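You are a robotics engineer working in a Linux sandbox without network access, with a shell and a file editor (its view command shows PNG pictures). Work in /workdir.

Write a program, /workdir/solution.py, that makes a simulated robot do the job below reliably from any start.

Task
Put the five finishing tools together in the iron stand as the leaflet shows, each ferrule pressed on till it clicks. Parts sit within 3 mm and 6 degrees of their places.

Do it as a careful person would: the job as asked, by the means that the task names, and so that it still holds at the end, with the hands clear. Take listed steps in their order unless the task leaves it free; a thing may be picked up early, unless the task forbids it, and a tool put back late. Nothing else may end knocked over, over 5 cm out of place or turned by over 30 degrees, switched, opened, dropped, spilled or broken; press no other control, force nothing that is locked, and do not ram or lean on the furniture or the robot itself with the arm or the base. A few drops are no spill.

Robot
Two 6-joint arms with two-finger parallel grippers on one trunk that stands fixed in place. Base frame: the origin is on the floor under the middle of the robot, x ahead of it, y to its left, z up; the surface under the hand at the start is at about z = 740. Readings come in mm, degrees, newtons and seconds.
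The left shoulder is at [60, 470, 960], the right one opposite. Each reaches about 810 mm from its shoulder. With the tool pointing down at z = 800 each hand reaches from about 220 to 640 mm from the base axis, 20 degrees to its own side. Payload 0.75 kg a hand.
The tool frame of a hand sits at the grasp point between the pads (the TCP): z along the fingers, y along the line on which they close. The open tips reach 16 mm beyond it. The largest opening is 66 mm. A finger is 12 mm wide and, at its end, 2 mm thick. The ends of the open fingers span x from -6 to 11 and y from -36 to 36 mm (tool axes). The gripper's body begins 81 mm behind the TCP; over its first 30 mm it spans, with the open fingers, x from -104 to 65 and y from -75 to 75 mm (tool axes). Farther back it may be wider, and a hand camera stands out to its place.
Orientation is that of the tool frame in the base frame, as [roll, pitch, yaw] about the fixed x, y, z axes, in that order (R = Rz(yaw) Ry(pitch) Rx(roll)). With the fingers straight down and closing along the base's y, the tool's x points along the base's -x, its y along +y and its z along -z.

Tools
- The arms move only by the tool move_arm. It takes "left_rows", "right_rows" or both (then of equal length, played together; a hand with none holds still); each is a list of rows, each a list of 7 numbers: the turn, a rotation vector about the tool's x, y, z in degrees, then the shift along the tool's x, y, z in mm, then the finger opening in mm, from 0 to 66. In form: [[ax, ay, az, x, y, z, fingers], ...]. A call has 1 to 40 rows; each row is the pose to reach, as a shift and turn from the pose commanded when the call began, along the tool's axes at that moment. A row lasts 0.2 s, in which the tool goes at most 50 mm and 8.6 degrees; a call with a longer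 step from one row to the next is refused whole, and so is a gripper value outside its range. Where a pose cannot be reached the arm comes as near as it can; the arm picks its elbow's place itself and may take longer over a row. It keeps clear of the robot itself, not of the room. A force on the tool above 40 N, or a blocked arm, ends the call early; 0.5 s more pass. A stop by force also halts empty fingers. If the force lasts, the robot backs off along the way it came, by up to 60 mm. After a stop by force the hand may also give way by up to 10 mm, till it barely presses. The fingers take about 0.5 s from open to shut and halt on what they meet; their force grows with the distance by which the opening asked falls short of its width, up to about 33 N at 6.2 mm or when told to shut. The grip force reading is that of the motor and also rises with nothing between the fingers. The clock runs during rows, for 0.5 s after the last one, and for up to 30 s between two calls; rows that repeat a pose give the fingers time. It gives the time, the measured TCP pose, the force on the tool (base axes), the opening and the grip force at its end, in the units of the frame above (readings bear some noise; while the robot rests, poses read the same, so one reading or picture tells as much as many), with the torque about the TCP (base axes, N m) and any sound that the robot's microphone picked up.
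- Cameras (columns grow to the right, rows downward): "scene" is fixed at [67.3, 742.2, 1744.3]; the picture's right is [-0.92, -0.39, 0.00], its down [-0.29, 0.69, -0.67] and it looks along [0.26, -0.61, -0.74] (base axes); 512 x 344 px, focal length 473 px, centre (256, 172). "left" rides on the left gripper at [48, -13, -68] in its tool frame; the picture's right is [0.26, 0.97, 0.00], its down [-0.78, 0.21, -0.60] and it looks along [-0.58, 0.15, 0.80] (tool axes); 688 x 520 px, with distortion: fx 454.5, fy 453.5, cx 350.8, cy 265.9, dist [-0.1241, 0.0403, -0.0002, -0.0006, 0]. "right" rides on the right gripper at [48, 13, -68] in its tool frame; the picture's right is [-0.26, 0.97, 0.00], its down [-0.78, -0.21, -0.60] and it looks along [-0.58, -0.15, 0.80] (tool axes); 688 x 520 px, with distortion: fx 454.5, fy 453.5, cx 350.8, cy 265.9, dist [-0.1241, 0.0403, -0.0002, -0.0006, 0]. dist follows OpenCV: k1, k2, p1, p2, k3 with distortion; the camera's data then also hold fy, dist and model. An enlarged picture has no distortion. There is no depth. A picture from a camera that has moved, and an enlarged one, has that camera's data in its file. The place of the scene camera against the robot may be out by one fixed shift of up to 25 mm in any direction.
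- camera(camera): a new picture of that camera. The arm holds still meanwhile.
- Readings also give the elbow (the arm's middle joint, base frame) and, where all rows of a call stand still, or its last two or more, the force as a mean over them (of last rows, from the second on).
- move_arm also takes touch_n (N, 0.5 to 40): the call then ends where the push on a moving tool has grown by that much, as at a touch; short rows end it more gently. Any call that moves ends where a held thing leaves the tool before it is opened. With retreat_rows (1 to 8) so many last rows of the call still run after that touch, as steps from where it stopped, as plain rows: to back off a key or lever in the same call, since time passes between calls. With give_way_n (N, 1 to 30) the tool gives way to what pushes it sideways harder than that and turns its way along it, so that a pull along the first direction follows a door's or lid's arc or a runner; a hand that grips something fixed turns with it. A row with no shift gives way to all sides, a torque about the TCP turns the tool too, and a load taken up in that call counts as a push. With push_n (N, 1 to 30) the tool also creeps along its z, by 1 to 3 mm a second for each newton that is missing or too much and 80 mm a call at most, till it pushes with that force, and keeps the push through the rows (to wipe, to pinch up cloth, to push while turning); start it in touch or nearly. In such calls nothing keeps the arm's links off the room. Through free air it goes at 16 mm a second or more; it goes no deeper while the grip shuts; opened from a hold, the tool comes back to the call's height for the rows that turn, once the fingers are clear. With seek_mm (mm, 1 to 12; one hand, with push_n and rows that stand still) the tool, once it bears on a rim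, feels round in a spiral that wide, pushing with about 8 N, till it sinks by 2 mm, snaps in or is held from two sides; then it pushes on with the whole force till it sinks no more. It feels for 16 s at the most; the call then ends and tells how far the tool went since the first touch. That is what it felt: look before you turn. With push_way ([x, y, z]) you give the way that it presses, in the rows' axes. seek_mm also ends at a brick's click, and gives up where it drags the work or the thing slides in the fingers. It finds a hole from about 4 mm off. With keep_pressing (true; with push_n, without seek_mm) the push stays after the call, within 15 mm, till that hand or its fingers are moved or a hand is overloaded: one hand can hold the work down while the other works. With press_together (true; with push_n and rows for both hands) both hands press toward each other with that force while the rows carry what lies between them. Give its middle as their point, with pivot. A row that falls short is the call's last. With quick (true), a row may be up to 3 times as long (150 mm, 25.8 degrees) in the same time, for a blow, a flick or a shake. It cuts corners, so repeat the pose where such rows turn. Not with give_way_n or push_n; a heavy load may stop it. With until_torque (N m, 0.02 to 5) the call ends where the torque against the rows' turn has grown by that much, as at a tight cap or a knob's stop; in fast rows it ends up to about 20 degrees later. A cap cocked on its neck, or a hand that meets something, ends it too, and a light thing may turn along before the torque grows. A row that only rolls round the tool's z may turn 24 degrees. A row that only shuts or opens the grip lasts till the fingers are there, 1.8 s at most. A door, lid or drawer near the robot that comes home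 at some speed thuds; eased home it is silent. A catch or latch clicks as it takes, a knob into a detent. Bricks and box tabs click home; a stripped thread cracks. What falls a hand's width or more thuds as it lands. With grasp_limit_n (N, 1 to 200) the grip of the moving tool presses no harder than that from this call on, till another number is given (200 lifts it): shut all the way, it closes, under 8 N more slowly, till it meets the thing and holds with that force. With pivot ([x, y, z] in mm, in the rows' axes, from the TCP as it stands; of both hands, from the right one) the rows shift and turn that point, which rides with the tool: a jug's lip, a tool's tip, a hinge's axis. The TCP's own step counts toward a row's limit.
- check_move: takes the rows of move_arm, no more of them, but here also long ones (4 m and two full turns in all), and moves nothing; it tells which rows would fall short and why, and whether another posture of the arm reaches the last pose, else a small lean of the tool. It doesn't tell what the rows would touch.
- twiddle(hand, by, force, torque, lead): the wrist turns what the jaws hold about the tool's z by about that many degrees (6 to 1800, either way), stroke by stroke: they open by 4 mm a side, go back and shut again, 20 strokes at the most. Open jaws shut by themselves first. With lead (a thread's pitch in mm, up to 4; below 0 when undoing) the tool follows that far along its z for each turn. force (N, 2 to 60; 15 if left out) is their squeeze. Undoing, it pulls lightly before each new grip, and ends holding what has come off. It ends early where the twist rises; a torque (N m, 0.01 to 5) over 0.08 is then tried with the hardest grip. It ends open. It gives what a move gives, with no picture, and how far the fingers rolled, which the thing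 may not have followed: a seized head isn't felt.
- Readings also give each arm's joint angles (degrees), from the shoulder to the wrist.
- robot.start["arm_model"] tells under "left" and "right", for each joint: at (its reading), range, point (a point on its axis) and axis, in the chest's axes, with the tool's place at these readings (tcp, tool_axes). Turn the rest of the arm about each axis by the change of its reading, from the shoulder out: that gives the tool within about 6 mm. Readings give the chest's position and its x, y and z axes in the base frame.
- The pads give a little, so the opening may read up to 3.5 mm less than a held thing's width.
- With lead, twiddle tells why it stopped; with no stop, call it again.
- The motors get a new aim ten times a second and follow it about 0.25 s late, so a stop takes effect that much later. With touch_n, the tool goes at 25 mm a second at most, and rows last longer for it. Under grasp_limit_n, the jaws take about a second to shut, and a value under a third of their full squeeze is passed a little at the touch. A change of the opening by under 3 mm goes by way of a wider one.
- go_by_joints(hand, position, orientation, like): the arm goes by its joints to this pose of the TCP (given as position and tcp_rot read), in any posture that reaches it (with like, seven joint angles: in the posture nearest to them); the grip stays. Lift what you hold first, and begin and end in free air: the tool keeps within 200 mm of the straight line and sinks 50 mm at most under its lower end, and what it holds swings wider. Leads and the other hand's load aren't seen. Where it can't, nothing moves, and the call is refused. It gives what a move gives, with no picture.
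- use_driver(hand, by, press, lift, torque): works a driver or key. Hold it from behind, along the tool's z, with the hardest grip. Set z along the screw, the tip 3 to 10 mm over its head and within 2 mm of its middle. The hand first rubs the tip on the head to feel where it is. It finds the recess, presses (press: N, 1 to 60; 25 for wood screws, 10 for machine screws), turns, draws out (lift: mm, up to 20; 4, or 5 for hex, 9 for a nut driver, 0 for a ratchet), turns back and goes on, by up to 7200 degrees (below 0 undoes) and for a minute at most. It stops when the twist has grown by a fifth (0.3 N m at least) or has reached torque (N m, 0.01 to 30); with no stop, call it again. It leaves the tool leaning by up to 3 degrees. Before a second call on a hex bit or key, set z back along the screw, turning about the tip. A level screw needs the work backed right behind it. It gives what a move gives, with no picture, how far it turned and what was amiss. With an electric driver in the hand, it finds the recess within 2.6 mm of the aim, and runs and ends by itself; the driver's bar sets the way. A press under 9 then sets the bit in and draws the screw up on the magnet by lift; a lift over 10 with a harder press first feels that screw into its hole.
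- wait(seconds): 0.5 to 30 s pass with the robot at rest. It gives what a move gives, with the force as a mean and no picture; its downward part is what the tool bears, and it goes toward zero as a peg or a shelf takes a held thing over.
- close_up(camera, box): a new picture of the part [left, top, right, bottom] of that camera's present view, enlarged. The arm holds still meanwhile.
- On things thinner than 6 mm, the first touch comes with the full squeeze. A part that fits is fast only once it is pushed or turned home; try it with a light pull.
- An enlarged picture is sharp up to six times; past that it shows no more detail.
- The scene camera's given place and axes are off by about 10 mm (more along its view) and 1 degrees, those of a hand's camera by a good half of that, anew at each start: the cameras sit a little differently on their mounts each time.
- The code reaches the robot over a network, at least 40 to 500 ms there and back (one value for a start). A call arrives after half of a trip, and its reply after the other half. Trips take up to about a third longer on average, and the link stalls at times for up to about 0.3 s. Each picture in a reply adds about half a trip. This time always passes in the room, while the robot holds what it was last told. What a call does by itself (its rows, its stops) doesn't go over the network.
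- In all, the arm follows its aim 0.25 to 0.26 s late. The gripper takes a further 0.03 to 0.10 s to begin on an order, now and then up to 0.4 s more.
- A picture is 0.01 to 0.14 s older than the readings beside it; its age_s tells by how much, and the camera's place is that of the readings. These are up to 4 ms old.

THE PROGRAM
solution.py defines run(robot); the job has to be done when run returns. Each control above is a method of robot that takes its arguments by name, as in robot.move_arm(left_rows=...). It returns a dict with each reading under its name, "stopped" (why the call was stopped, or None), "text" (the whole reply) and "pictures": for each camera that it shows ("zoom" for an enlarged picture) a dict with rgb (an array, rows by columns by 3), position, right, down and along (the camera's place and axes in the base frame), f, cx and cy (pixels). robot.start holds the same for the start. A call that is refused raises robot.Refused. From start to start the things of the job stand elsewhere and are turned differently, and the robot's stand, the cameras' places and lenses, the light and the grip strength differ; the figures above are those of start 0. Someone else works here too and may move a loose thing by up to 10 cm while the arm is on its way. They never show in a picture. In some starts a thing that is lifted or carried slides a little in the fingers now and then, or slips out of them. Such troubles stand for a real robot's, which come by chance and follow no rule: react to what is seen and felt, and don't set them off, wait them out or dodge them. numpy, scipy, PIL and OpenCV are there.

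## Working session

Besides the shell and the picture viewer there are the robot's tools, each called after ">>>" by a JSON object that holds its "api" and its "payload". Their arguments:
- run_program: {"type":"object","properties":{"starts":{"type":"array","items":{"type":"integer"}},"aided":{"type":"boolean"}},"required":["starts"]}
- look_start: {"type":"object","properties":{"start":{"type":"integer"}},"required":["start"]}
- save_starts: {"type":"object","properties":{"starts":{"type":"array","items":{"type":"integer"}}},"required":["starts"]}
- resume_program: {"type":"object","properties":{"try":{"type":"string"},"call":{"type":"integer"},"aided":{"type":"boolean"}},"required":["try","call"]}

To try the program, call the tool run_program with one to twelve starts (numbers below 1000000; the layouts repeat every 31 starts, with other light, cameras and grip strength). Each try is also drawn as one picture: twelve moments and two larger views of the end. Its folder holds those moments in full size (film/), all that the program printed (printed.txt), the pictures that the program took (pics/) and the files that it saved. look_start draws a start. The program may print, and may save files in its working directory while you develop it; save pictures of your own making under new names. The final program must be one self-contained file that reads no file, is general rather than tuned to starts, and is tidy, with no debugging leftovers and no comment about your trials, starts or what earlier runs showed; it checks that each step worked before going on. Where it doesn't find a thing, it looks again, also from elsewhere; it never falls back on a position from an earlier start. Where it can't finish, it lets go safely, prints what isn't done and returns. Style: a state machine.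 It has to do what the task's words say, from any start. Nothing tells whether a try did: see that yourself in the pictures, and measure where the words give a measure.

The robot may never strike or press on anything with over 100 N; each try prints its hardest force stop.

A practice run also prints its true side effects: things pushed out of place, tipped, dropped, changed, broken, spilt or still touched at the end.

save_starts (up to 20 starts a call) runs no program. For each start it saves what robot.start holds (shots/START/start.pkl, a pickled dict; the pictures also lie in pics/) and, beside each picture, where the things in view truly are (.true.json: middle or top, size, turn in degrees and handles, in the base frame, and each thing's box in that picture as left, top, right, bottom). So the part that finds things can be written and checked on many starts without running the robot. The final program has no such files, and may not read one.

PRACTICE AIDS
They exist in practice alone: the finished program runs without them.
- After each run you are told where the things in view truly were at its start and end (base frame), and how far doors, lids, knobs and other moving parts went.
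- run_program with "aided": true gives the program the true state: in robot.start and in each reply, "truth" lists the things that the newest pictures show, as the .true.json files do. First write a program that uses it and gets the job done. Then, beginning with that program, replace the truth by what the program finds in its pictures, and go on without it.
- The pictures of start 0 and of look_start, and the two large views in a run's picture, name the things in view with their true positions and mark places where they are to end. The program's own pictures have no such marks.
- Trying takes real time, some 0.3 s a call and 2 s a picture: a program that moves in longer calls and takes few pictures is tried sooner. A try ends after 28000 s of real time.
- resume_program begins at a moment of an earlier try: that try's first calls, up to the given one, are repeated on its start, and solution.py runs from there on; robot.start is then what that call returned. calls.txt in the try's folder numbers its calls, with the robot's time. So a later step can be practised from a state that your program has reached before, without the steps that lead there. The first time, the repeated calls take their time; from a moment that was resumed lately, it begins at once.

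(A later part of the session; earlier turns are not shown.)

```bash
        """Nudges the tool till its weighted miss of a pose is small. Tells whether it has become so."""
        hand = self.hand
        for _ in range(tries):
            error = weights @ self.miss(tool, point)
            if norm(error) < 1.35:
                return True
            self.verify(hand.nudge(cheapest_change(weights @ hand.motion(apply(hand.tool(), point)), error)))
        return norm(weights @ self.miss(tool, point)) < 1.35

    def approach(self, tool, point, way, stations):
        """Closes in on a tool pose along a direction, making good the miss at each of some distances short of it."""
        for left in stations:
            via = shifted(tool, -way * left)
            if norm(self.miss(via, point)[:3]) > 7:
                self.glide(via)
            self.steer(via, point, np.diag(1 / (ROUGH if left else FAIR)), 4 if left else 8)

    def back_off(self):
        start = self.hand.tool()
        for distance in (7, 20, BACK_OFF):
            if within_limits(self.hand.joints(backed(start, distance))):
                self.glide(backed(start, distance))

    def rise(self, *heights):
        start = self.hand.tool()
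        for height in heights:
            if within_limits(self.hand.joints(shifted(start, height * UP))):
                self.glide(shifted(start, height * UP))

    # Handling

    def widest(self, tool, part, narrowest):
        """As wide an opening as leaves room at a tool pose and on the way to it."""
        obstacles, way = self.obstacles(part), np.array([backed(tool, distance) for distance in (0, 10, 22, 37)])
        for opening in narrowest + np.array([12, 8, 4]):
            balls = gripper_balls(opening)
            if obstacles.room(way, balls).min() > 3 and headroom(tool, balls) > headroom(tool, gripper_balls(0)) - 1:
                return opening
        return narrowest

    def grip(self, part, pick):
        """Goes to a part and shuts the fingers on it, having made sure that it is still there."""
        self.use(pick.hand)
        hand, kind, planned = self.hand, part.kind, part.pose @ pick.grasp
        opening = self.widest(planned, part, kind.width + 6 + 14 * pick.askew)
        self.travel(hand.joints(backed(planned, BACK_OFF)), opening)
        clear = (apply(inv(pick.grasp), kind.shape.corners)[:, 2].min() - 22).clip(-BACK_OFF, -8)
        for stations in ([], [-clear]):
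            tool = part.pose @ pick.grasp
            self.approach(tool, PINCH, tool[:3, 2], stations)
            self.hint = part.middle
            seen = self.look().fits.get(part) or self.look_closely(part.middle, 45).fits.get(part)
            if not seen:
                part.misses += 1
                raise Mishap("the part is not to be seen")
            if kind.name in HEADS and not stations and not part.bearer and not self.study(part):
                raise Mishap("it is another head")
            drift = gap(planned, part.pose @ pick.grasp)
            if norm(drift[:3]) > 5 or norm(drift[3:]) > 7 * DEG:
                raise Mishap("the part has moved")
        tool = part.pose @ pick.grasp
        tool = shifted(tool, UP * max(0, 0.3 - headroom(tool, gripper_balls(kind.width))))
        self.approach(tool, PINCH, tool[:3, 2], [left for left in (18, 5) if left < -clear - 4] + [0])
        self.verify(hand.set_fingers(0))
        if abs(hand.width + 1.5 - kind.width) > 3.5:
            self.verify(hand.set_fingers(opening))
            raise Mishap("the fingers missed the part")
        hand.load = part
        self.world.put(part, squared(kind, hand.tool(), part.pose), 1.5, holder=hand)

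    def let_go(self, T, give, bearer=None):
        hand, part = self.hand, self.hand.load
        opening = self.widest(hand.tool(), part, part.kind.width + 6)
        hand.load = None
        self.world.put(part, T, give, bearer=bearer)
        self.hint = part.middle
        self.verify(hand.set_fingers(opening))
        self.back_off()

    def set_down(self, rest):
        hand, part = self.hand, self.hand.load
        tool = lambda: rest @ inv(part.local)
        self.travel(hand.joints(shifted(tool(), 22 * UP)))
        self.look()
        low = min(headroom(tool(), gripper_balls(hand.width)), 0)
        self.approach(shifted(tool(), -low * UP), apply(part.local, part.kind.shape.middle), -UP, (8, 2.5))
        for _ in range(3):
            height = (part.middle - apply(rest, part.kind.shape.middle))[2]
            if height + low > -0.5 and self.press(shifted(tool(), -20 * UP), height + low + 1.5, FAIR) < 0.5:
                break
        self.let_go(shifted(rest, (part.middle - apply(rest, part.kind.shape.middle)) * [1, 1, 0]), 2.5)

    def press(self, tool, step, tolerances):
        """Pushes the held part down by a step, on the line to a tool pose. Tells how far it went."""
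        hand, part = self.hand, self.hand.load
        tip, before = part.local[:3, 3], part.pose[2, 3]
        error = self.miss(tool, tip)
        axis = UP if part.pose[2, 2] < 0.9 else (tool @ part.local)[:3, 2]
        error[:3] -= axis * (error[:3] @ axis + step)
        J = hand.motion(part.pose[:3, 3])
        self.verify(hand.nudge(cheapest_change(J / tolerances[:, None], error / tolerances), False))
        return before - part.pose[2, 3]

    def enter(self, place):
        """Lines the held part up just over its place and dips it, time and again, till it goes in."""
        hand, part = self.hand, self.hand.load
        kind = part.kind
        tolerances = tolerance(CAPTURE[kind], 1.0, 1.2, 2 if kind.fold else 8)
        mouth = lambda: place() @ pose(None, kind.depth * UP)
        tool = lambda aside=0 * UP: shifted(mouth(), aside) @ inv(part.local)
        depth = lambda: (mouth() - part.pose)[2, 3]
        self.travel(hand.joints(tool(20 * UP)))
        self.look()
        self.approach(tool(), part.local[:3, 3], -UP, (11, 5))
        for attempt in range(14):
            aside = CAPTURE[kind] * 1.3 * np.sqrt(max(attempt - 2, 0)) * rz(2.4 * attempt)[0]
            for _ in range(3):
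                dip = hand.motion(part.pose[:3, 3])[:3, 1]          # the shoulder alone dips the most steadily
                weights = np.diag(1 / tolerances)
                weights[:2, 2] = -dip[:2] / dip[2] / tolerances[:2]
                over = aside + dip / dip[2] * HOVER
                if attempt or _:
                    self.steer(tool(over), part.local[:3, 3], weights, 12)
                self.look_at_joint(mouth)
                if norm(weights @ self.miss(tool(over), part.local[:3, 3])) < 2:
                    break
            self.verify(hand.nudge(np.eye(6)[1] * (depth() - 3.2) / dip[2], False))
            for _ in range(2):
                if depth() < 2.2:
                    self.press(tool(aside), 3, tolerances)
            if depth() > 2.2:
                return
            self.verify(hand.nudge(np.eye(6)[1] * (depth() + HOVER + 1) / dip[2], False))
        raise Mishap("the part does not go in")

    def look_at_joint(self, mouth):
        part = self.hand.load
        shot = self.look_closely(mouth()[:3, 3] + UP * (6 if part.kind is FERRULE else 14),
                                 22 if part.kind is FERRULE else 40)
        return shot if shot.fits.get(part) else self.look()

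    def push_home(self, place):
        """Pushes the held part down till it sits, and a ferrule till it has clicked."""
        hand, part = self.hand, self.hand.load
        tolerances = tolerance(0.6, 0.8, 1.2, 1.2 if part.kind.fold else 8)
        left = lambda: (part.pose - place())[2, 3]
        clicks, extra = hand.clicks, 0.0
        for _ in range(14):
            went = self.press(place() @ inv(part.local), min(max(left(), 0) + 2.5, 5) + extra, tolerances)
            if hand.clicks > clicks or part.kind is not FERRULE and left() < 1 and went < 0.7:
                break
            if went < 0.7:
                extra += 2
                if extra > 7:
                    break
        self.verify(hand.nudge(np.zeros(6), False))
        return hand.clicks > clicks
E
cat > src/k_job.py <<'E'
# ---------------------------------------------------------------------------------------------------------------------
# The job, as a state machine: each state does its work and returns the next one
# ---------------------------------------------------------------------------------------------------------------------

STEPS = [[(HANDLE, k) for k in range(5)], [(FERRULE, k) for k in range(5)],
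         *[[(HEADS[TOOLS[k][1]], k) for k in group] for group in ((0, 1, 2), (3, 4))]]
SURVEY = [[(470, 70), (480, 230), (560, 130), (570, 320), (460, 410), (320, 380), (310, 220), (310, 60)],
          [(470, 40), (310, -30), (320, -210), (470, -210), (600, -230), (570, -60)]]
NO_FIT = [np.full((1, 2, len(HEADINGS)), np.inf).repeat(12, 0)] * 2
MOST_STATES, MOST_MISHAPS, MOST_SEARCHES = 700, 45, 3


def place_name(kind, k):
    return f"the {TOOLS[k][0]} tool's {kind.name}"


class Job(Worker):
    def __init__(self, robot):
        super().__init__(robot)
        self.fitted = {}            # by (kind, socket): the part that is there
        self.shots = []             # the pictures that the chart is carved from
        self.part = self.slot = self.pick = None
        self.fetched = set()        # the parts that are known not to get out of reach
        self.mishaps = self.searches = self.reviews = 0
        self.mends = {}

    def run(self):
        state = self.begin
        for _ in range(MOST_STATES):
            try:
                state = state()
            except (Mishap, self.robot.Refused):
                self.mishaps += 1
                state = self.recover if self.mishaps <= MOST_MISHAPS else None
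            if state is None:
                break
        self.finish()

    # What belongs where

    def planned_place(self, kind, k):
        height = HANDLE.seat + (kind.seat if kind is not HANDLE else 0)
        return self.world.stand.pose @ pose(None, (SOCKETS[k], 0, height))

    def bearer(self, kind, k):
        return self.world.stand if kind is HANDLE else self.fitted[HANDLE, k]

    def place(self, kind, k):
        """Where a part belongs, given how its handle leans."""
        T = self.planned_place(kind, k)
        if kind is HANDLE:
            return T
        handle = self.bearer(kind, k).pose
        return pose(turn_onto(T[:3, 2], handle[:3, 2]) @ T[:3, :3], apply(handle, kind.seat * UP))

    def loose(self):
        return [thing for thing in self.world.things if thing.kind is not STAND and not thing.bearer]

    def candidates(self, kind, k):
        parts = [part for part in self.loose() if part.kind is kind and (kind is not HANDLE or part.colour == COLOURS[k])]
        return sorted(parts, key=lambda part: -min(part.hits, 2))

    def open_slots(self):
        return [slot for step in STEPS for slot in step if slot not in self.fitted]

    def missing(self):
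        slots = self.open_slots()
        sure = lambda slot: [part for part in self.candidates(*slot) if part.hits > 1]
        ferrules = sum(kind is FERRULE for kind, _ in slots)
        return [slot for slot in slots if len(sure(slot)) < (ferrules if slot[0] is FERRULE else 1)]

    # Finding

    def begin(self):
        for hand in self.hands:
            hand.jump(PARKED)
        return self.survey

    def survey_view(self, thorough=False):
        shot = self.look(thorough)
        for head in [thing for thing in self.loose() if thing.kind.name in HEADS and thing.close_looks < 2 + thorough]:
            if head in self.world.things and shot.plainly_shows(head):
                self.study(head)
        return shot

    def survey(self):
        for hand, spots in zip(self.hands, SURVEY):
            self.use(hand)
            for spot in spots:
                q, cost = plan_view(hand, self.obstacles(), np.r_[spot, TABLE], 330, -UP)
                if np.isfinite(cost):
                    self.travel(q)
                    self.shots.append(self.survey_view())
        self.world.chart = Chart(self.shots)
        return self.find_stand

    def find_stand(self):
        """Makes sure of the stand and of the end at which its label is."""
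        world = self.world
        for attempt in range(12):
            if world.stand and world.label_evidence > 1.5:
                world.anchor()
                return self.choose
            if world.stand:
                side = 1 if attempt % 2 else -1
                point = apply(world.stand.pose, [85 * side, 24 * side, 20])
                found = self.go_to_view(point, 260 + 10 * attempt, -UP - side * world.stand.pose[:3, 1])
            else:
                found = self.go_to_view(np.array([430 + 90 * (attempt % 2), 300 - 80 * (attempt // 2), TABLE]), 380)
            if found:
                self.look()
        return None

    def search_views(self):
        """Where to look for missing parts: at doubtful ones, round where one was last known to be, then all over."""
        kinds = [thing.kind for thing in self.world.things]
        for thing in self.loose():
            if thing.hits < 2 or thing.kind.name in HEADS and kinds.count(thing.kind) > 1:
                yield thing.middle, 220, -UP
                yield thing.middle, 220, -UP - 0.7 * thing.pose[:3, 2] * [1, 1, 0] + [0.2, 0.2, 0]
        if self.hint is not None:
            for step in ((0, 0), (0, 110), (-110, 0), (0, -110), (90, 0)):
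                yield np.r_[self.hint[:2] + step, TABLE], 280, -UP
        slant = 0.35 * rz(2.1 * self.searches)[0]
        for spot in itertools.chain(*SURVEY):
            yield np.r_[spot, TABLE] - 90 * slant, 300, slant - UP

    def search(self):
        self.searches += 1
        shots = []
        for view in self.search_views():
            if self.missing() and self.go_to_view(*view):
                shots.append(self.survey_view(thorough=True))
        if not self.fitted:
            self.world.chart = Chart(self.shots + shots)
        if not self.missing():
            self.searches = 0
        return self.choose

    # Choosing

    def best_pick(self, part, fits=NO_FIT, obstacles=None, least=0.5, count=3000):
        obstacles = obstacles or self.obstacles(part)
        if part.kind is FERRULE and part.pose[2, 2] < 0.5:
            twin = part.pose @ pose(rx(np.pi), 2 * FERRULE.shape.middle)
            costs = [Pick(self.hands, obstacles, FERRULE, T, fits, 30, least, count).cost for T in (part.pose, twin)]
            part.local = twin if costs[1] < costs[0] else part.local
        return Pick(self.hands, obstacles, part.kind, part.pose, fits, 8 + 4 * part.relays, least, count + self.mishaps)

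    def fitting_costs(self, slot, obstacles):
        return [fitting_costs(hand, obstacles, slot[0], self.place(*slot)) for hand in self.hands]

    def take(self, part, pick, slot=None):
        self.part, self.pick, self.slot = part, pick, slot
        return self.pick_up

    def choose(self):
        slots = self.open_slots()
        if not slots:
            return self.review
        step = next([slot for slot in step if slot in slots] for step in STEPS if set(step) & set(slots))
        missing = self.missing()
        ready = [slot for slot in step if self.candidates(*slot)]
        if missing and (not self.searches or not ready and self.searches < MOST_SEARCHES):
            return self.search
        if not ready:
            return None
        state = self.fetch_early() if step[0][0] is HANDLE else None
        if state:
            return state
        options = []
        for slot in ready[:1] if step[0][0] is FERRULE else ready:
            fits = self.fitting_costs(slot, self.obstacles())
            for part in self.candidates(*slot):
                pick = self.best_pick(part, fits)
                options.append((pick.cost + 1.5 * (pick.hand is not self.hand), part, pick, slot))
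                if options[-1][0] < 6:
                    return self.take(part, pick, slot)
        cost, part, pick, slot = min(options, key=lambda option: option[0])
        return self.take(part, pick, slot) if cost < 16 else self.work_free(part, slot)

    def fetch_early(self):
        """Takes up a part that will be out of reach once the tools stand in the way."""
        tools = [Thing(kind, self.planned_place(kind, k)) for kind, k in STEPS[0] + STEPS[2]]
        for part in self.loose():
            if part.kind is not HANDLE and part not in self.fetched:
                stays = [thing for thing in self.world.things if thing.kind is not HANDLE and thing is not part]
                later = Obstacles(stays + tools[:5 if part.kind is FERRULE else 8], self.world.chart)
                if part.relays < 2 and self.best_pick(part, obstacles=later).cost > 15 + 4 * part.relays:
                    state = self.work_free(part, None)
                    if state:
                        return state
                self.fetched.add(part)
        return None

    def work_free(self, part, slot):
        """Takes up a part that is hard to get at, or first a neighbour that is in the way."""
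        pick = self.best_pick(part, count=10000)
        if pick.cost > 18:
            for other in sorted(self.loose(), key=lambda other: norm(other.middle - part.middle))[1:4]:
                without = self.best_pick(part, obstacles=self.obstacles(part, other), count=6000)
                if other.relays < 3 and without.cost < pick.cost - 4 and self.best_pick(other).hand:
                    return self.take(other, self.best_pick(other))
        for least in (-2, -5):
            if not pick.hand:
                pick = self.best_pick(part, least=least, count=15000)
        return self.take(part, pick, slot) if pick.hand else None

    # Handling

    def pick_up(self):
        self.grip(self.part, self.pick)
        self.rise(8, 35)
        return self.weigh_up

    def weigh_up(self):
        """Sees how the part lies in the hand, and whether it can be fitted so."""
        hand, part = self.hand, self.hand.load
        if part.kind.name in HEADS:
            self.study(part)
        else:
            self.look()
        if self.slot and self.slot[0] is part.kind:
            cost, self.turn = self.best_turn()
            if cost < 7 + 5 * part.relays:
                return self.fit
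        return self.relay

    def best_turn(self):
        part = self.hand.load
        turns = alike(part.kind, np.eye(4))
        costs = gripping_cost(self.hand, self.obstacles(), self.place(*self.slot) @ turns @ inv(part.local),
                              part.kind.width, 0.0)
        return costs.min(), turns[costs.argmin()]

    def relay(self):
        """Sets the part down where it can be taken up better, unless it can be fitted as well straight away."""
        hand, part = self.hand, self.hand.load
        now = self.obstacles()
        later = Obstacles(self.world.all(STAND) + [thing for thing in self.world.things if not thing.holder]
                          + [Thing(HANDLE, self.planned_place(*slot)) for slot in STEPS[0]], self.world.chart)
        slot = next(slot for slot in [self.slot] + self.open_slots() + STEPS[0]
                    if slot and (slot[0] is part.kind or slot in STEPS[0] and part.kind is HANDLE)
                    or slot == STEPS[0][-1])
        others = Obstacles([thing for thing in self.world.things if not thing.holder], self.world.chart)
        fits = [fitting_costs(other, others, part.kind, self.planned_place(part.kind, slot[1])) for other in self.hands]
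        cost, rest = plan_relay(self.hands, hand, now, later, part.kind, inv(part.local), fits)
        if self.slot and self.slot[0] is part.kind and self.best_turn()[0] < cost + 3:
            return self.fit
        if rest is None:
            return None
        part.relays += 1
        self.set_down(rest)
        self.look()
        return self.choose

    def fit(self):
        self.enter(lambda: self.place(*self.slot) @ self.turn)
        return self.seat

    def seat(self):
        part, place = self.hand.load, lambda: self.place(*self.slot) @ self.turn
        part.clicked = self.push_home(place)
        self.fitted[self.slot] = part
        T = place() if part.kind.fold else pose(turn_onto(part.pose[:3, 2], place()[:3, 2]) @ part.pose[:3, :3], place()[:3, 3])
        self.let_go(T, 1.5, self.bearer(*self.slot))
        return self.check

    def fault(self, slot):
        """What is amiss with a fitted part, if anything."""
        part = self.fitted[slot]
        off = inv(self.place(*slot)) @ part.pose
        if norm(off[:2, 3]) > 4 or off[2, 2] < 0.98 or off[2, 3] > part.kind.depth - 2:
            return "out"
        if off[2, 3] > 1.8 or part.kind is FERRULE and not part.clicked:
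            return "high"
        turn = wrap(heading((inv(self.planned_place(*slot)) @ part.pose)[:2, 0]), 2 * np.pi / max(part.kind.fold, 1))
        return "turned" if part.kind.fold and abs(turn) > 3 * DEG else None

    def check(self):
        """Looks whether the part sits as it should."""
        slot = self.slot
        part = self.fitted[slot]
        seen = self.look().fits.get(part)
        if part.kind is not HANDLE:
            seen = self.look_closely(part.middle, 40).fits.get(part) or seen
        for side in (-1, 1):
            if not seen and self.go_to_view(part.middle, 220, side * 0.5 * self.world.stand.pose[:3, 1] - UP):
                seen = self.look().fits.get(part)
        fault = self.fault(slot) if seen else "out"
        if fault == "out":
            self.hint = part.middle
            self.world.forget(self.fitted.pop(slot))
        elif fault and self.mends.get(slot, 0) < 4:
            return self.mend
        return self.choose

    def mend(self):
        """Takes a fitted part again where it sits, to push it home or to turn it right."""
        slot = self.slot
        part = self.fitted[slot]
        self.mends[slot] = self.mends.get(slot, 0) + 1
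        turns = alike(part.kind, np.eye(4))
        self.turn = turns[np.trace(inv(part.pose) @ self.place(*slot) @ turns, axis1=1, axis2=2).argmax()]
        obstacles = self.obstacles(part, self.bearer(*slot)) if part.kind is not HANDLE else self.obstacles(part)
        grasps = part.kind.grasps.reshape(-1, 4, 4)
        costs = np.array([sum(gripping_cost(hand, obstacles, T @ grasps, part.kind.width, 0.0)
                              for T in (part.pose, self.place(*slot) @ self.turn)) for hand in self.hands])
        if not np.isfinite(costs.min()):
            return self.choose
        which, best = np.unravel_index(costs.argmin(), costs.shape)
        self.grip(part, SimpleNamespace(hand=self.hands[which], grasp=grasps[best], askew=0))
        del self.fitted[slot]
        self.look_closely(part.middle, 36)
        self.steer(shifted(self.place(*slot) @ self.turn, UP * max((part.pose - self.place(*slot))[2, 3], 1))
                   @ inv(part.local), part.local[:3, 3], np.diag(1 / tolerance(0.8, 1.2, 1.5, 0.8)), 6)
        return self.seat

    def review(self):
        """Looks over all five tools once more."""
        self.reviews += 1
        for k in range(5):
            head = self.fitted[HEADS[TOOLS[k][1]], k]
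            if self.go_to_view(head.middle, 200):
                self.look()
                self.look_closely(head.middle, 40)
        for self.slot, part in self.fitted.items():
            if (part.misses > 1 or self.fault(self.slot)) and self.mends.get(self.slot, 0) < 4 and self.reviews < 6:
                return self.check
        return None

    def recover(self):
        """Gets clear after a mishap and takes stock."""
        hand = self.hand
        if hand.load:
            self.rise(8, 30)
            hand.load.relays += self.mishaps % 3 == 0
            return self.weigh_up if self.mishaps % 3 else self.relay
        if hand.opening == 0:
            self.verify(hand.set_fingers(30))
        self.back_off()
        self.look()
        for thing in self.loose():
            if thing.misses > 1:
                self.world.forget(thing)
        return self.choose if self.world.label_evidence > 1.5 and len(self.shots) > 9 else self.survey

    def finish(self):
        """Lets go of whatever is held, takes the hands clear and tells what is not done."""
        try:
            if self.hand.load:
                self.slot = None
                self.relay()
            self.travel(PARKED)
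        except (Mishap, self.robot.Refused):
            self.hand.jump(PARKED)
        undone = [place_name(*slot) for step in STEPS for slot in step if slot not in self.fitted or self.fault(slot)]
        if undone:
            print("Not done:", ", ".join(undone))


def run(robot):
    Job(robot).run()
E
python - <<'E'
p='/workdir/src/a_math.py'; s=open(p).read()
s=s.replace("lru_cache\n","lru_cache\nfrom types import SimpleNamespace\n",1); open(p,'w').write(s)
p='/workdir/src/g_fit.py'; s=open(p).read()
s=s.replace('''    def painted(self''','''    def plainly_shows(self, thing):
        corners = apply(thing.pose, thing.kind.shape.corners)
        return self.in_view(corners).all() and self.hidden(corners, self.screens(thing, thing.pose)).mean() < 0.25

    def painted(self''')
open(p,'w').write(s)
p='/workdir/src/f_belief.py'; s=open(p).read()
s=s.replace("        self.close_looks = self.relays = 0\n","        self.close_looks = self.relays = 0\n        self.clicked = False\n")
open(p,'w').write(s)
p='/workdir/src/h_find.py'; s=open(p).read()
s=s.replace('''            best = max(head.likeness, key=head.likeness.get)
''','''            best = max(head.likeness, key=head.likeness.get)
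            head.close_looks += 1
''')
open(p,'w').write(s)
E
cat > build.py <<'E'
# python build.py [dev]: concatenates src/*.py into solution.py; dev adds the logger
import glob,sys
text='\n\n'.join(open(f).read() for f in sorted(glob.glob('/workdir/src/*.py')))
if 'dev' in sys.argv: text+='\n\n'+open('/workdir/dev/devlog.py').read()
open('/workdir/solution.py','w').write(text)
E
cat > dev/devlog.py <<'E'
# ---- development logger ----
import pickle as _pk, time as _tm, traceback as _tb, os as _os
cv2.setNumThreads(1)
np.set_printoptions(precision=1,suppress=True,linewidth=200,floatmode='fixed')
_LOG=[None]; _N=[0,0,0.0]; _U=np.array([1,1,1,DEG,DEG,DEG])
def _log(*a):
    if _LOG[0] is None: _LOG[0]=open('log.txt','w')
    print(f'[{_N[0]} t{_N[2]:.0f} c{_tm.process_time():.0f}]',*a,file=_LOG[0],flush=True)
class _P(_pk.Pickler):
    def persistent_id(s,o):
        if isinstance(o,Kind) and o.name!='fingers': return ('kind',o.name)
        if isinstance(o,Chart): return ('chart',0)
        if isinstance(o,_Spy): return ('robot',0)
class _Spy:
    def __init__(s,r): s.r=r; s.start=r.start; s.Refused=r.Refused
    def __getattr__(s,n):
        def f(**k):
            _N[0]+=1
            try: r=getattr(s.r,n)(**k)
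            except s.Refused as e: _log('REFUSED',n,str(e)[:200]); raise
            _N[2]=r.get('time',_N[2])
            if r.get('stopped'): _log('STOPPED',str(r['stopped'])[:150])
            if 'heard' in r['text']: _log('HEARD',r['text'][r['text'].index('heard'):].split('\n')[0][:80])
            return r
        return f
def _wrap(cls,name,before=None,after=None):
    old=getattr(cls,name)
    def new(s,*a,**k):
        if before: before(s,*a,**k)
        try: r=old(s,*a,**k)
        except Mishap as e:
            if not hasattr(e,'told'): e.told=1; _log('MISHAP',name,e)
            raise
        if after: after(s,r,*a,**k)
        return r
    new.__name__=name; setattr(cls,name,new)
def _snap(w,hand,data):
    _N[1]+=1; _os.makedirs('snap',exist_ok=True); w._before={t:t.pose for t in w.things}
    d={k:v for k,v in data.items() if k!='rgb'}; d['png']=cv2.imencode('.png',np.ascontiguousarray(data['rgb']))[1]
    with open(f'snap/{_N[1]}.pkl','wb') as f: _P(f).dump((w,hand,d))
    if getattr(w,'_chart',None)!=id(w.chart):
        w._chart=id(w.chart); np.savez_compressed('chart.npz',clutter=w.chart.clutter,wall=w.chart.wall.astype(np.float16))
def _short(t): return (t.colour or t.kind.name)[:4]+('*' if t.holder else '^' if t.bearer else '')
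def _dig(w,sh,hand,data):
    _log(f' pic{_N[1]}','zoom' if sh.enlarged else 'wide',hand.side[0],' '.join(f'{_short(t)}:'+(f'{f.agreement:.2f}/{norm((t.pose-w._before[t])[:3,3]):.1f}' if f else 'x%d'%t.misses) for t,f in sh.fits.items() if f or t.misses or t.holder))
    del w._before
_wrap(World,'digest',_snap,_dig)
_wrap(World,'forget',lambda w,t:_log('  forget',t.name,t.middle))
_wrap(Belief,'add',lambda b,t,c:isinstance(t,Thing) and _log('  new',t.name,t.middle,f'tilt {np.arccos(np.clip(t.pose[2,2],-1,1))/DEG:.0f}'))
_wrap(World,'identify',None,lambda w,r,sh,h:_log('  ident',h.name,h.middle,r and ' '.join(f'{k.name[:2]}{f.agreement:.2f}' for k,f in r.items()),'|',' '.join(f'{v:.1f}' for v in h.likeness.values())))
def _part(j): return j.part.name+str(j.part.middle) if j.part else ''
for _n in 'begin survey find_stand search choose weigh_up relay fit seat check mend review recover finish'.split():
    _wrap(Job,_n,lambda j,_n=_n:_log(_n.upper(),j.slot and place_name(*j.slot) if _n in('fit','mend') else [place_name(*s) for s in j.missing()] if _n=='search' else ''))
def _g(g): return f'lean {np.arccos(-g[2,2])/DEG:.0f}{"f" if g[2,0]>0 else ""} cant {np.arcsin(g[2,1])/DEG:.0f}'
_wrap(Job,'pick_up',lambda j:_log('PICK',_part(j),j.pick.hand.side,f'cost {j.pick.cost:.1f}',_g(j.pick.grasp),'slot' if j.slot else 'FETCH'))
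_wrap(Job,'best_turn',None,lambda j,r:_log(f'  turn cost {r[0]:.1f}',_g(inv(j.hand.load.local)),'pinch at',apply(inv(j.hand.load.local),PINCH)))
_wrap(Job,'fault',None,lambda j,r,s:_log('  fault',place_name(*s),r,gap(j.place(*s),j.fitted[s].pose)/_U))
_wrap(Worker,'steer',lambda j,*a:setattr(j,'_n',_N[0]),lambda j,r,T,p,w,n:(n>4 or not r) and _log('  steer',r,_N[0]-j._n,j.miss(T,p)/_U))
_wrap(Worker,'press',None,lambda j,r,T,s,t:_log(f'  press {s:.1f} went {r:.1f}',j.miss(T,j.hand.load.local[:3,3])/_U,'F',j.hand.force))
_wrap(Worker,'travel',None,lambda j,r,q,*a:abs(j.hand.q-q).max()>1.2*DEG and _log('  travel miss',(j.hand.q-q)/DEG,q/DEG))
_wrap(Worker,'grip',None,lambda j,r,*a:_log('  width',j.hand.width))
_wrap(Worker,'set_down',lambda j,T:_log('  set down',T[:3,3]))
def run(robot):
    try: Job(_Spy(robot)).run()
    except Exception: _log('CRASH',_tb.format_exc())
    _log('END')
E
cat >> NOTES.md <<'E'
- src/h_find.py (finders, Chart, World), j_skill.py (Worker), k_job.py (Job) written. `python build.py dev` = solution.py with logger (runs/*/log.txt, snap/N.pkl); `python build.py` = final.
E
python build.py dev; python -c "import solution"; wc solution.py
```

```text
  2392  13783 117213 solution.py
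```

>>> {"api": "run_program", "payload": {"starts": [0,9]}}

```text
start 0: the program ran to its end; ended at 8 s after 4 calls; force stops 0; side effects: none; picture: runs/018_start0/film.png
truly, at the start (base frame, mm): iron tool stand middle [510.0, 30.0, 757.0], turned -90.0 degrees; red handle middle [580.0, 164.0, 785.0], turned -111.0 degrees; star head middle [327.0, -52.0, 749.0], turned -35.0 degrees; yellow handle middle [334.0, -1.0, 785.0], turned -89.0 degrees; ring head middle [419.0, 197.0, 748.0], turned 107.0 degrees; green handle middle [312.0, 218.0, 785.0], turned -180.0 degrees; bar head middle [287.0, -138.0, 746.0], turned 52.0 degrees; blue handle middle [572.0, 49.0, 785.0], turned 55.0 degrees; cross head middle [377.0, 131.0, 748.0], turned -113.0 degrees; white handle middle [420.0, 28.0, 785.0], turned 95.0 degrees; triangle head middle [342.0, -215.0, 750.0], turned 169.0 degrees; ferrule middle [398.0, 68.0, 747.0], turned 90.0 degrees; ferrule middle [570.0, 117.0, 747.0], turned -118.0 degrees; ferrule middle [547.0, 274.0, 747.0], turned 27.0 degrees; ferrule middle [369.0, 219.0, 747.0], turned -4.0 degrees; ferrule middle [415.0, -51.0, 747.0], turned -62.0 degrees
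truly, at the end (base frame, mm): iron tool stand middle [510.0, 30.0, 757.0], turned -90.0 degrees; red handle middle [580.0, 164.0, 785.0], turned -111.0 degrees; star head middle [327.0, -52.0, 749.0], turned -35.0 degrees; yellow handle middle [334.0, -1.0, 785.0], turned -89.0 degrees; ring head middle [419.0, 197.0, 748.0], turned 107.0 degrees; green handle middle [312.0, 218.0, 785.0], turned -180.0 degrees; bar head middle [287.0, -138.0, 746.0], turned 52.0 degrees; blue handle middle [572.0, 49.0, 785.0], turned 55.0 degrees; cross head middle [377.0, 131.0, 748.0], turned -113.0 degrees; white handle middle [420.0, 28.0, 785.0], turned 95.0 degrees; triangle head middle [342.0, -215.0, 750.0], turned 169.0 degrees; ferrule middle [398.0, 68.0, 747.0], turned 90.0 degrees; ferrule middle [570.0, 117.0, 747.0], turned -118.0 degrees; ferrule middle [547.0, 274.0, 747.0], turned 27.0 degrees; ferrule middle [369.0, 219.0, 747.0], turned -4.0 degrees; tool leaflet middle [682.0, 30.0, 887.0], turned -90.0 degrees

start 9: the program ran to its end; ended at 8 s after 4 calls; force stops 0; side effects: none; picture: runs/018_start9/film.png
truly, at the start (base frame, mm): iron tool stand middle [510.0, 30.0, 757.0], turned -90.0 degrees; red handle middle [560.0, 185.0, 785.0], turned -78.0 degrees; star head middle [433.0, -50.0, 749.0], turned 21.0 degrees; yellow handle middle [454.0, 212.0, 785.0], turned 75.0 degrees; ring head middle [527.0, -266.0, 748.0], turned 41.0 degrees; green handle middle [513.0, 239.0, 785.0], turned -95.0 degrees; bar head middle [414.0, 31.0, 746.0], turned -174.0 degrees; blue handle middle [413.0, 292.0, 785.0], turned -2.0 degrees; cross head middle [576.0, -23.0, 748.0], turned 136.0 degrees; white handle middle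 [357.0, 186.0, 785.0], turned 4.0 degrees; triangle head middle [372.0, -61.0, 750.0], turned -72.0 degrees; ferrule middle [272.0, 147.0, 747.0], turned -9.0 degrees; ferrule middle [404.0, 112.0, 747.0], turned 64.0 degrees; ferrule middle [578.0, 61.0, 747.0], turned 103.0 degrees; ferrule middle [635.0, -270.0, 747.0], turned 143.0 degrees; ferrule middle [366.0, 29.0, 747.0], turned -106.0 degrees
truly, at the end (base frame, mm): iron tool stand middle [510.0, 30.0, 757.0], turned -90.0 degrees; red handle middle [560.0, 185.0, 785.0], turned -78.0 degrees; star head middle [433.0, -50.0, 749.0], turned 21.0 degrees; yellow handle middle [454.0, 212.0, 785.0], turned 75.0 degrees; ring head middle [527.0, -266.0, 748.0], turned 41.0 degrees; green handle middle [513.0, 239.0, 785.0], turned -95.0 degrees; bar head middle [414.0, 31.0, 746.0], turned -174.0 degrees; cross head middle [576.0, -23.0, 748.0], turned 136.0 degrees; white handle middle [357.0, 186.0, 785.0], turned 4.0 degrees; triangle head middle [372.0, -61.0, 750.0], turned -72.0 degrees; ferrule middle [272.0, 147.0, 747.0], turned -9.0 degrees; ferrule middle [404.0, 112.0, 747.0], turned 64.0 degrees; ferrule middle [578.0, 61.0, 747.0], turned 103.0 degrees; ferrule middle [635.0, -270.0, 747.0], turned 143.0 degrees; ferrule middle [366.0, 29.0, 747.0], turned -106.0 degrees; tool leaflet middle [682.0, 30.0, 887.0], turned -90.0 degrees
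```

```bash
cd /workdir; tail -15 runs/018_start0/log.txt; wc -l src/*
```

```text
    self.shots.append(self.survey_view())
                      ~~~~~~~~~~~~~~~~^^
  File "solution.py", line 2041, in survey_view
    shot = self.look(thorough)
  File "solution.py", line 1724, in look
    shot = self.world.digest(self.hand, self.robot.camera(camera=side)["pictures"][side])
  File "solution.py", line 2355, in new
    if before: before(s,*a,**k)
               ~~~~~~^^^^^^^^^^
  File "solution.py", line 2366, in _snap
    with open(f'snap/{_N[1]}.pkl','wb') as f: _P(f).dump((w,hand,d))
                                              ~~~~~~~~~~^^^^^^^^^^^^
_pickle.PicklingError: Can't pickle <class '<run_path>.World'>: import of module '<run_path>' failed

[4 t8 c0] END
   107 src/a_math.py
    87 src/b_shape.py
   142 src/c_view.py
   162 src/d_arm.py
   163 src/e_models.py
   177 src/f_belief.py
   248 src/g_fit.py
   328 src/h_find.py
   249 src/i_plan.py
   278 src/j_skill.py
   363 src/k_job.py
  2304 total
```

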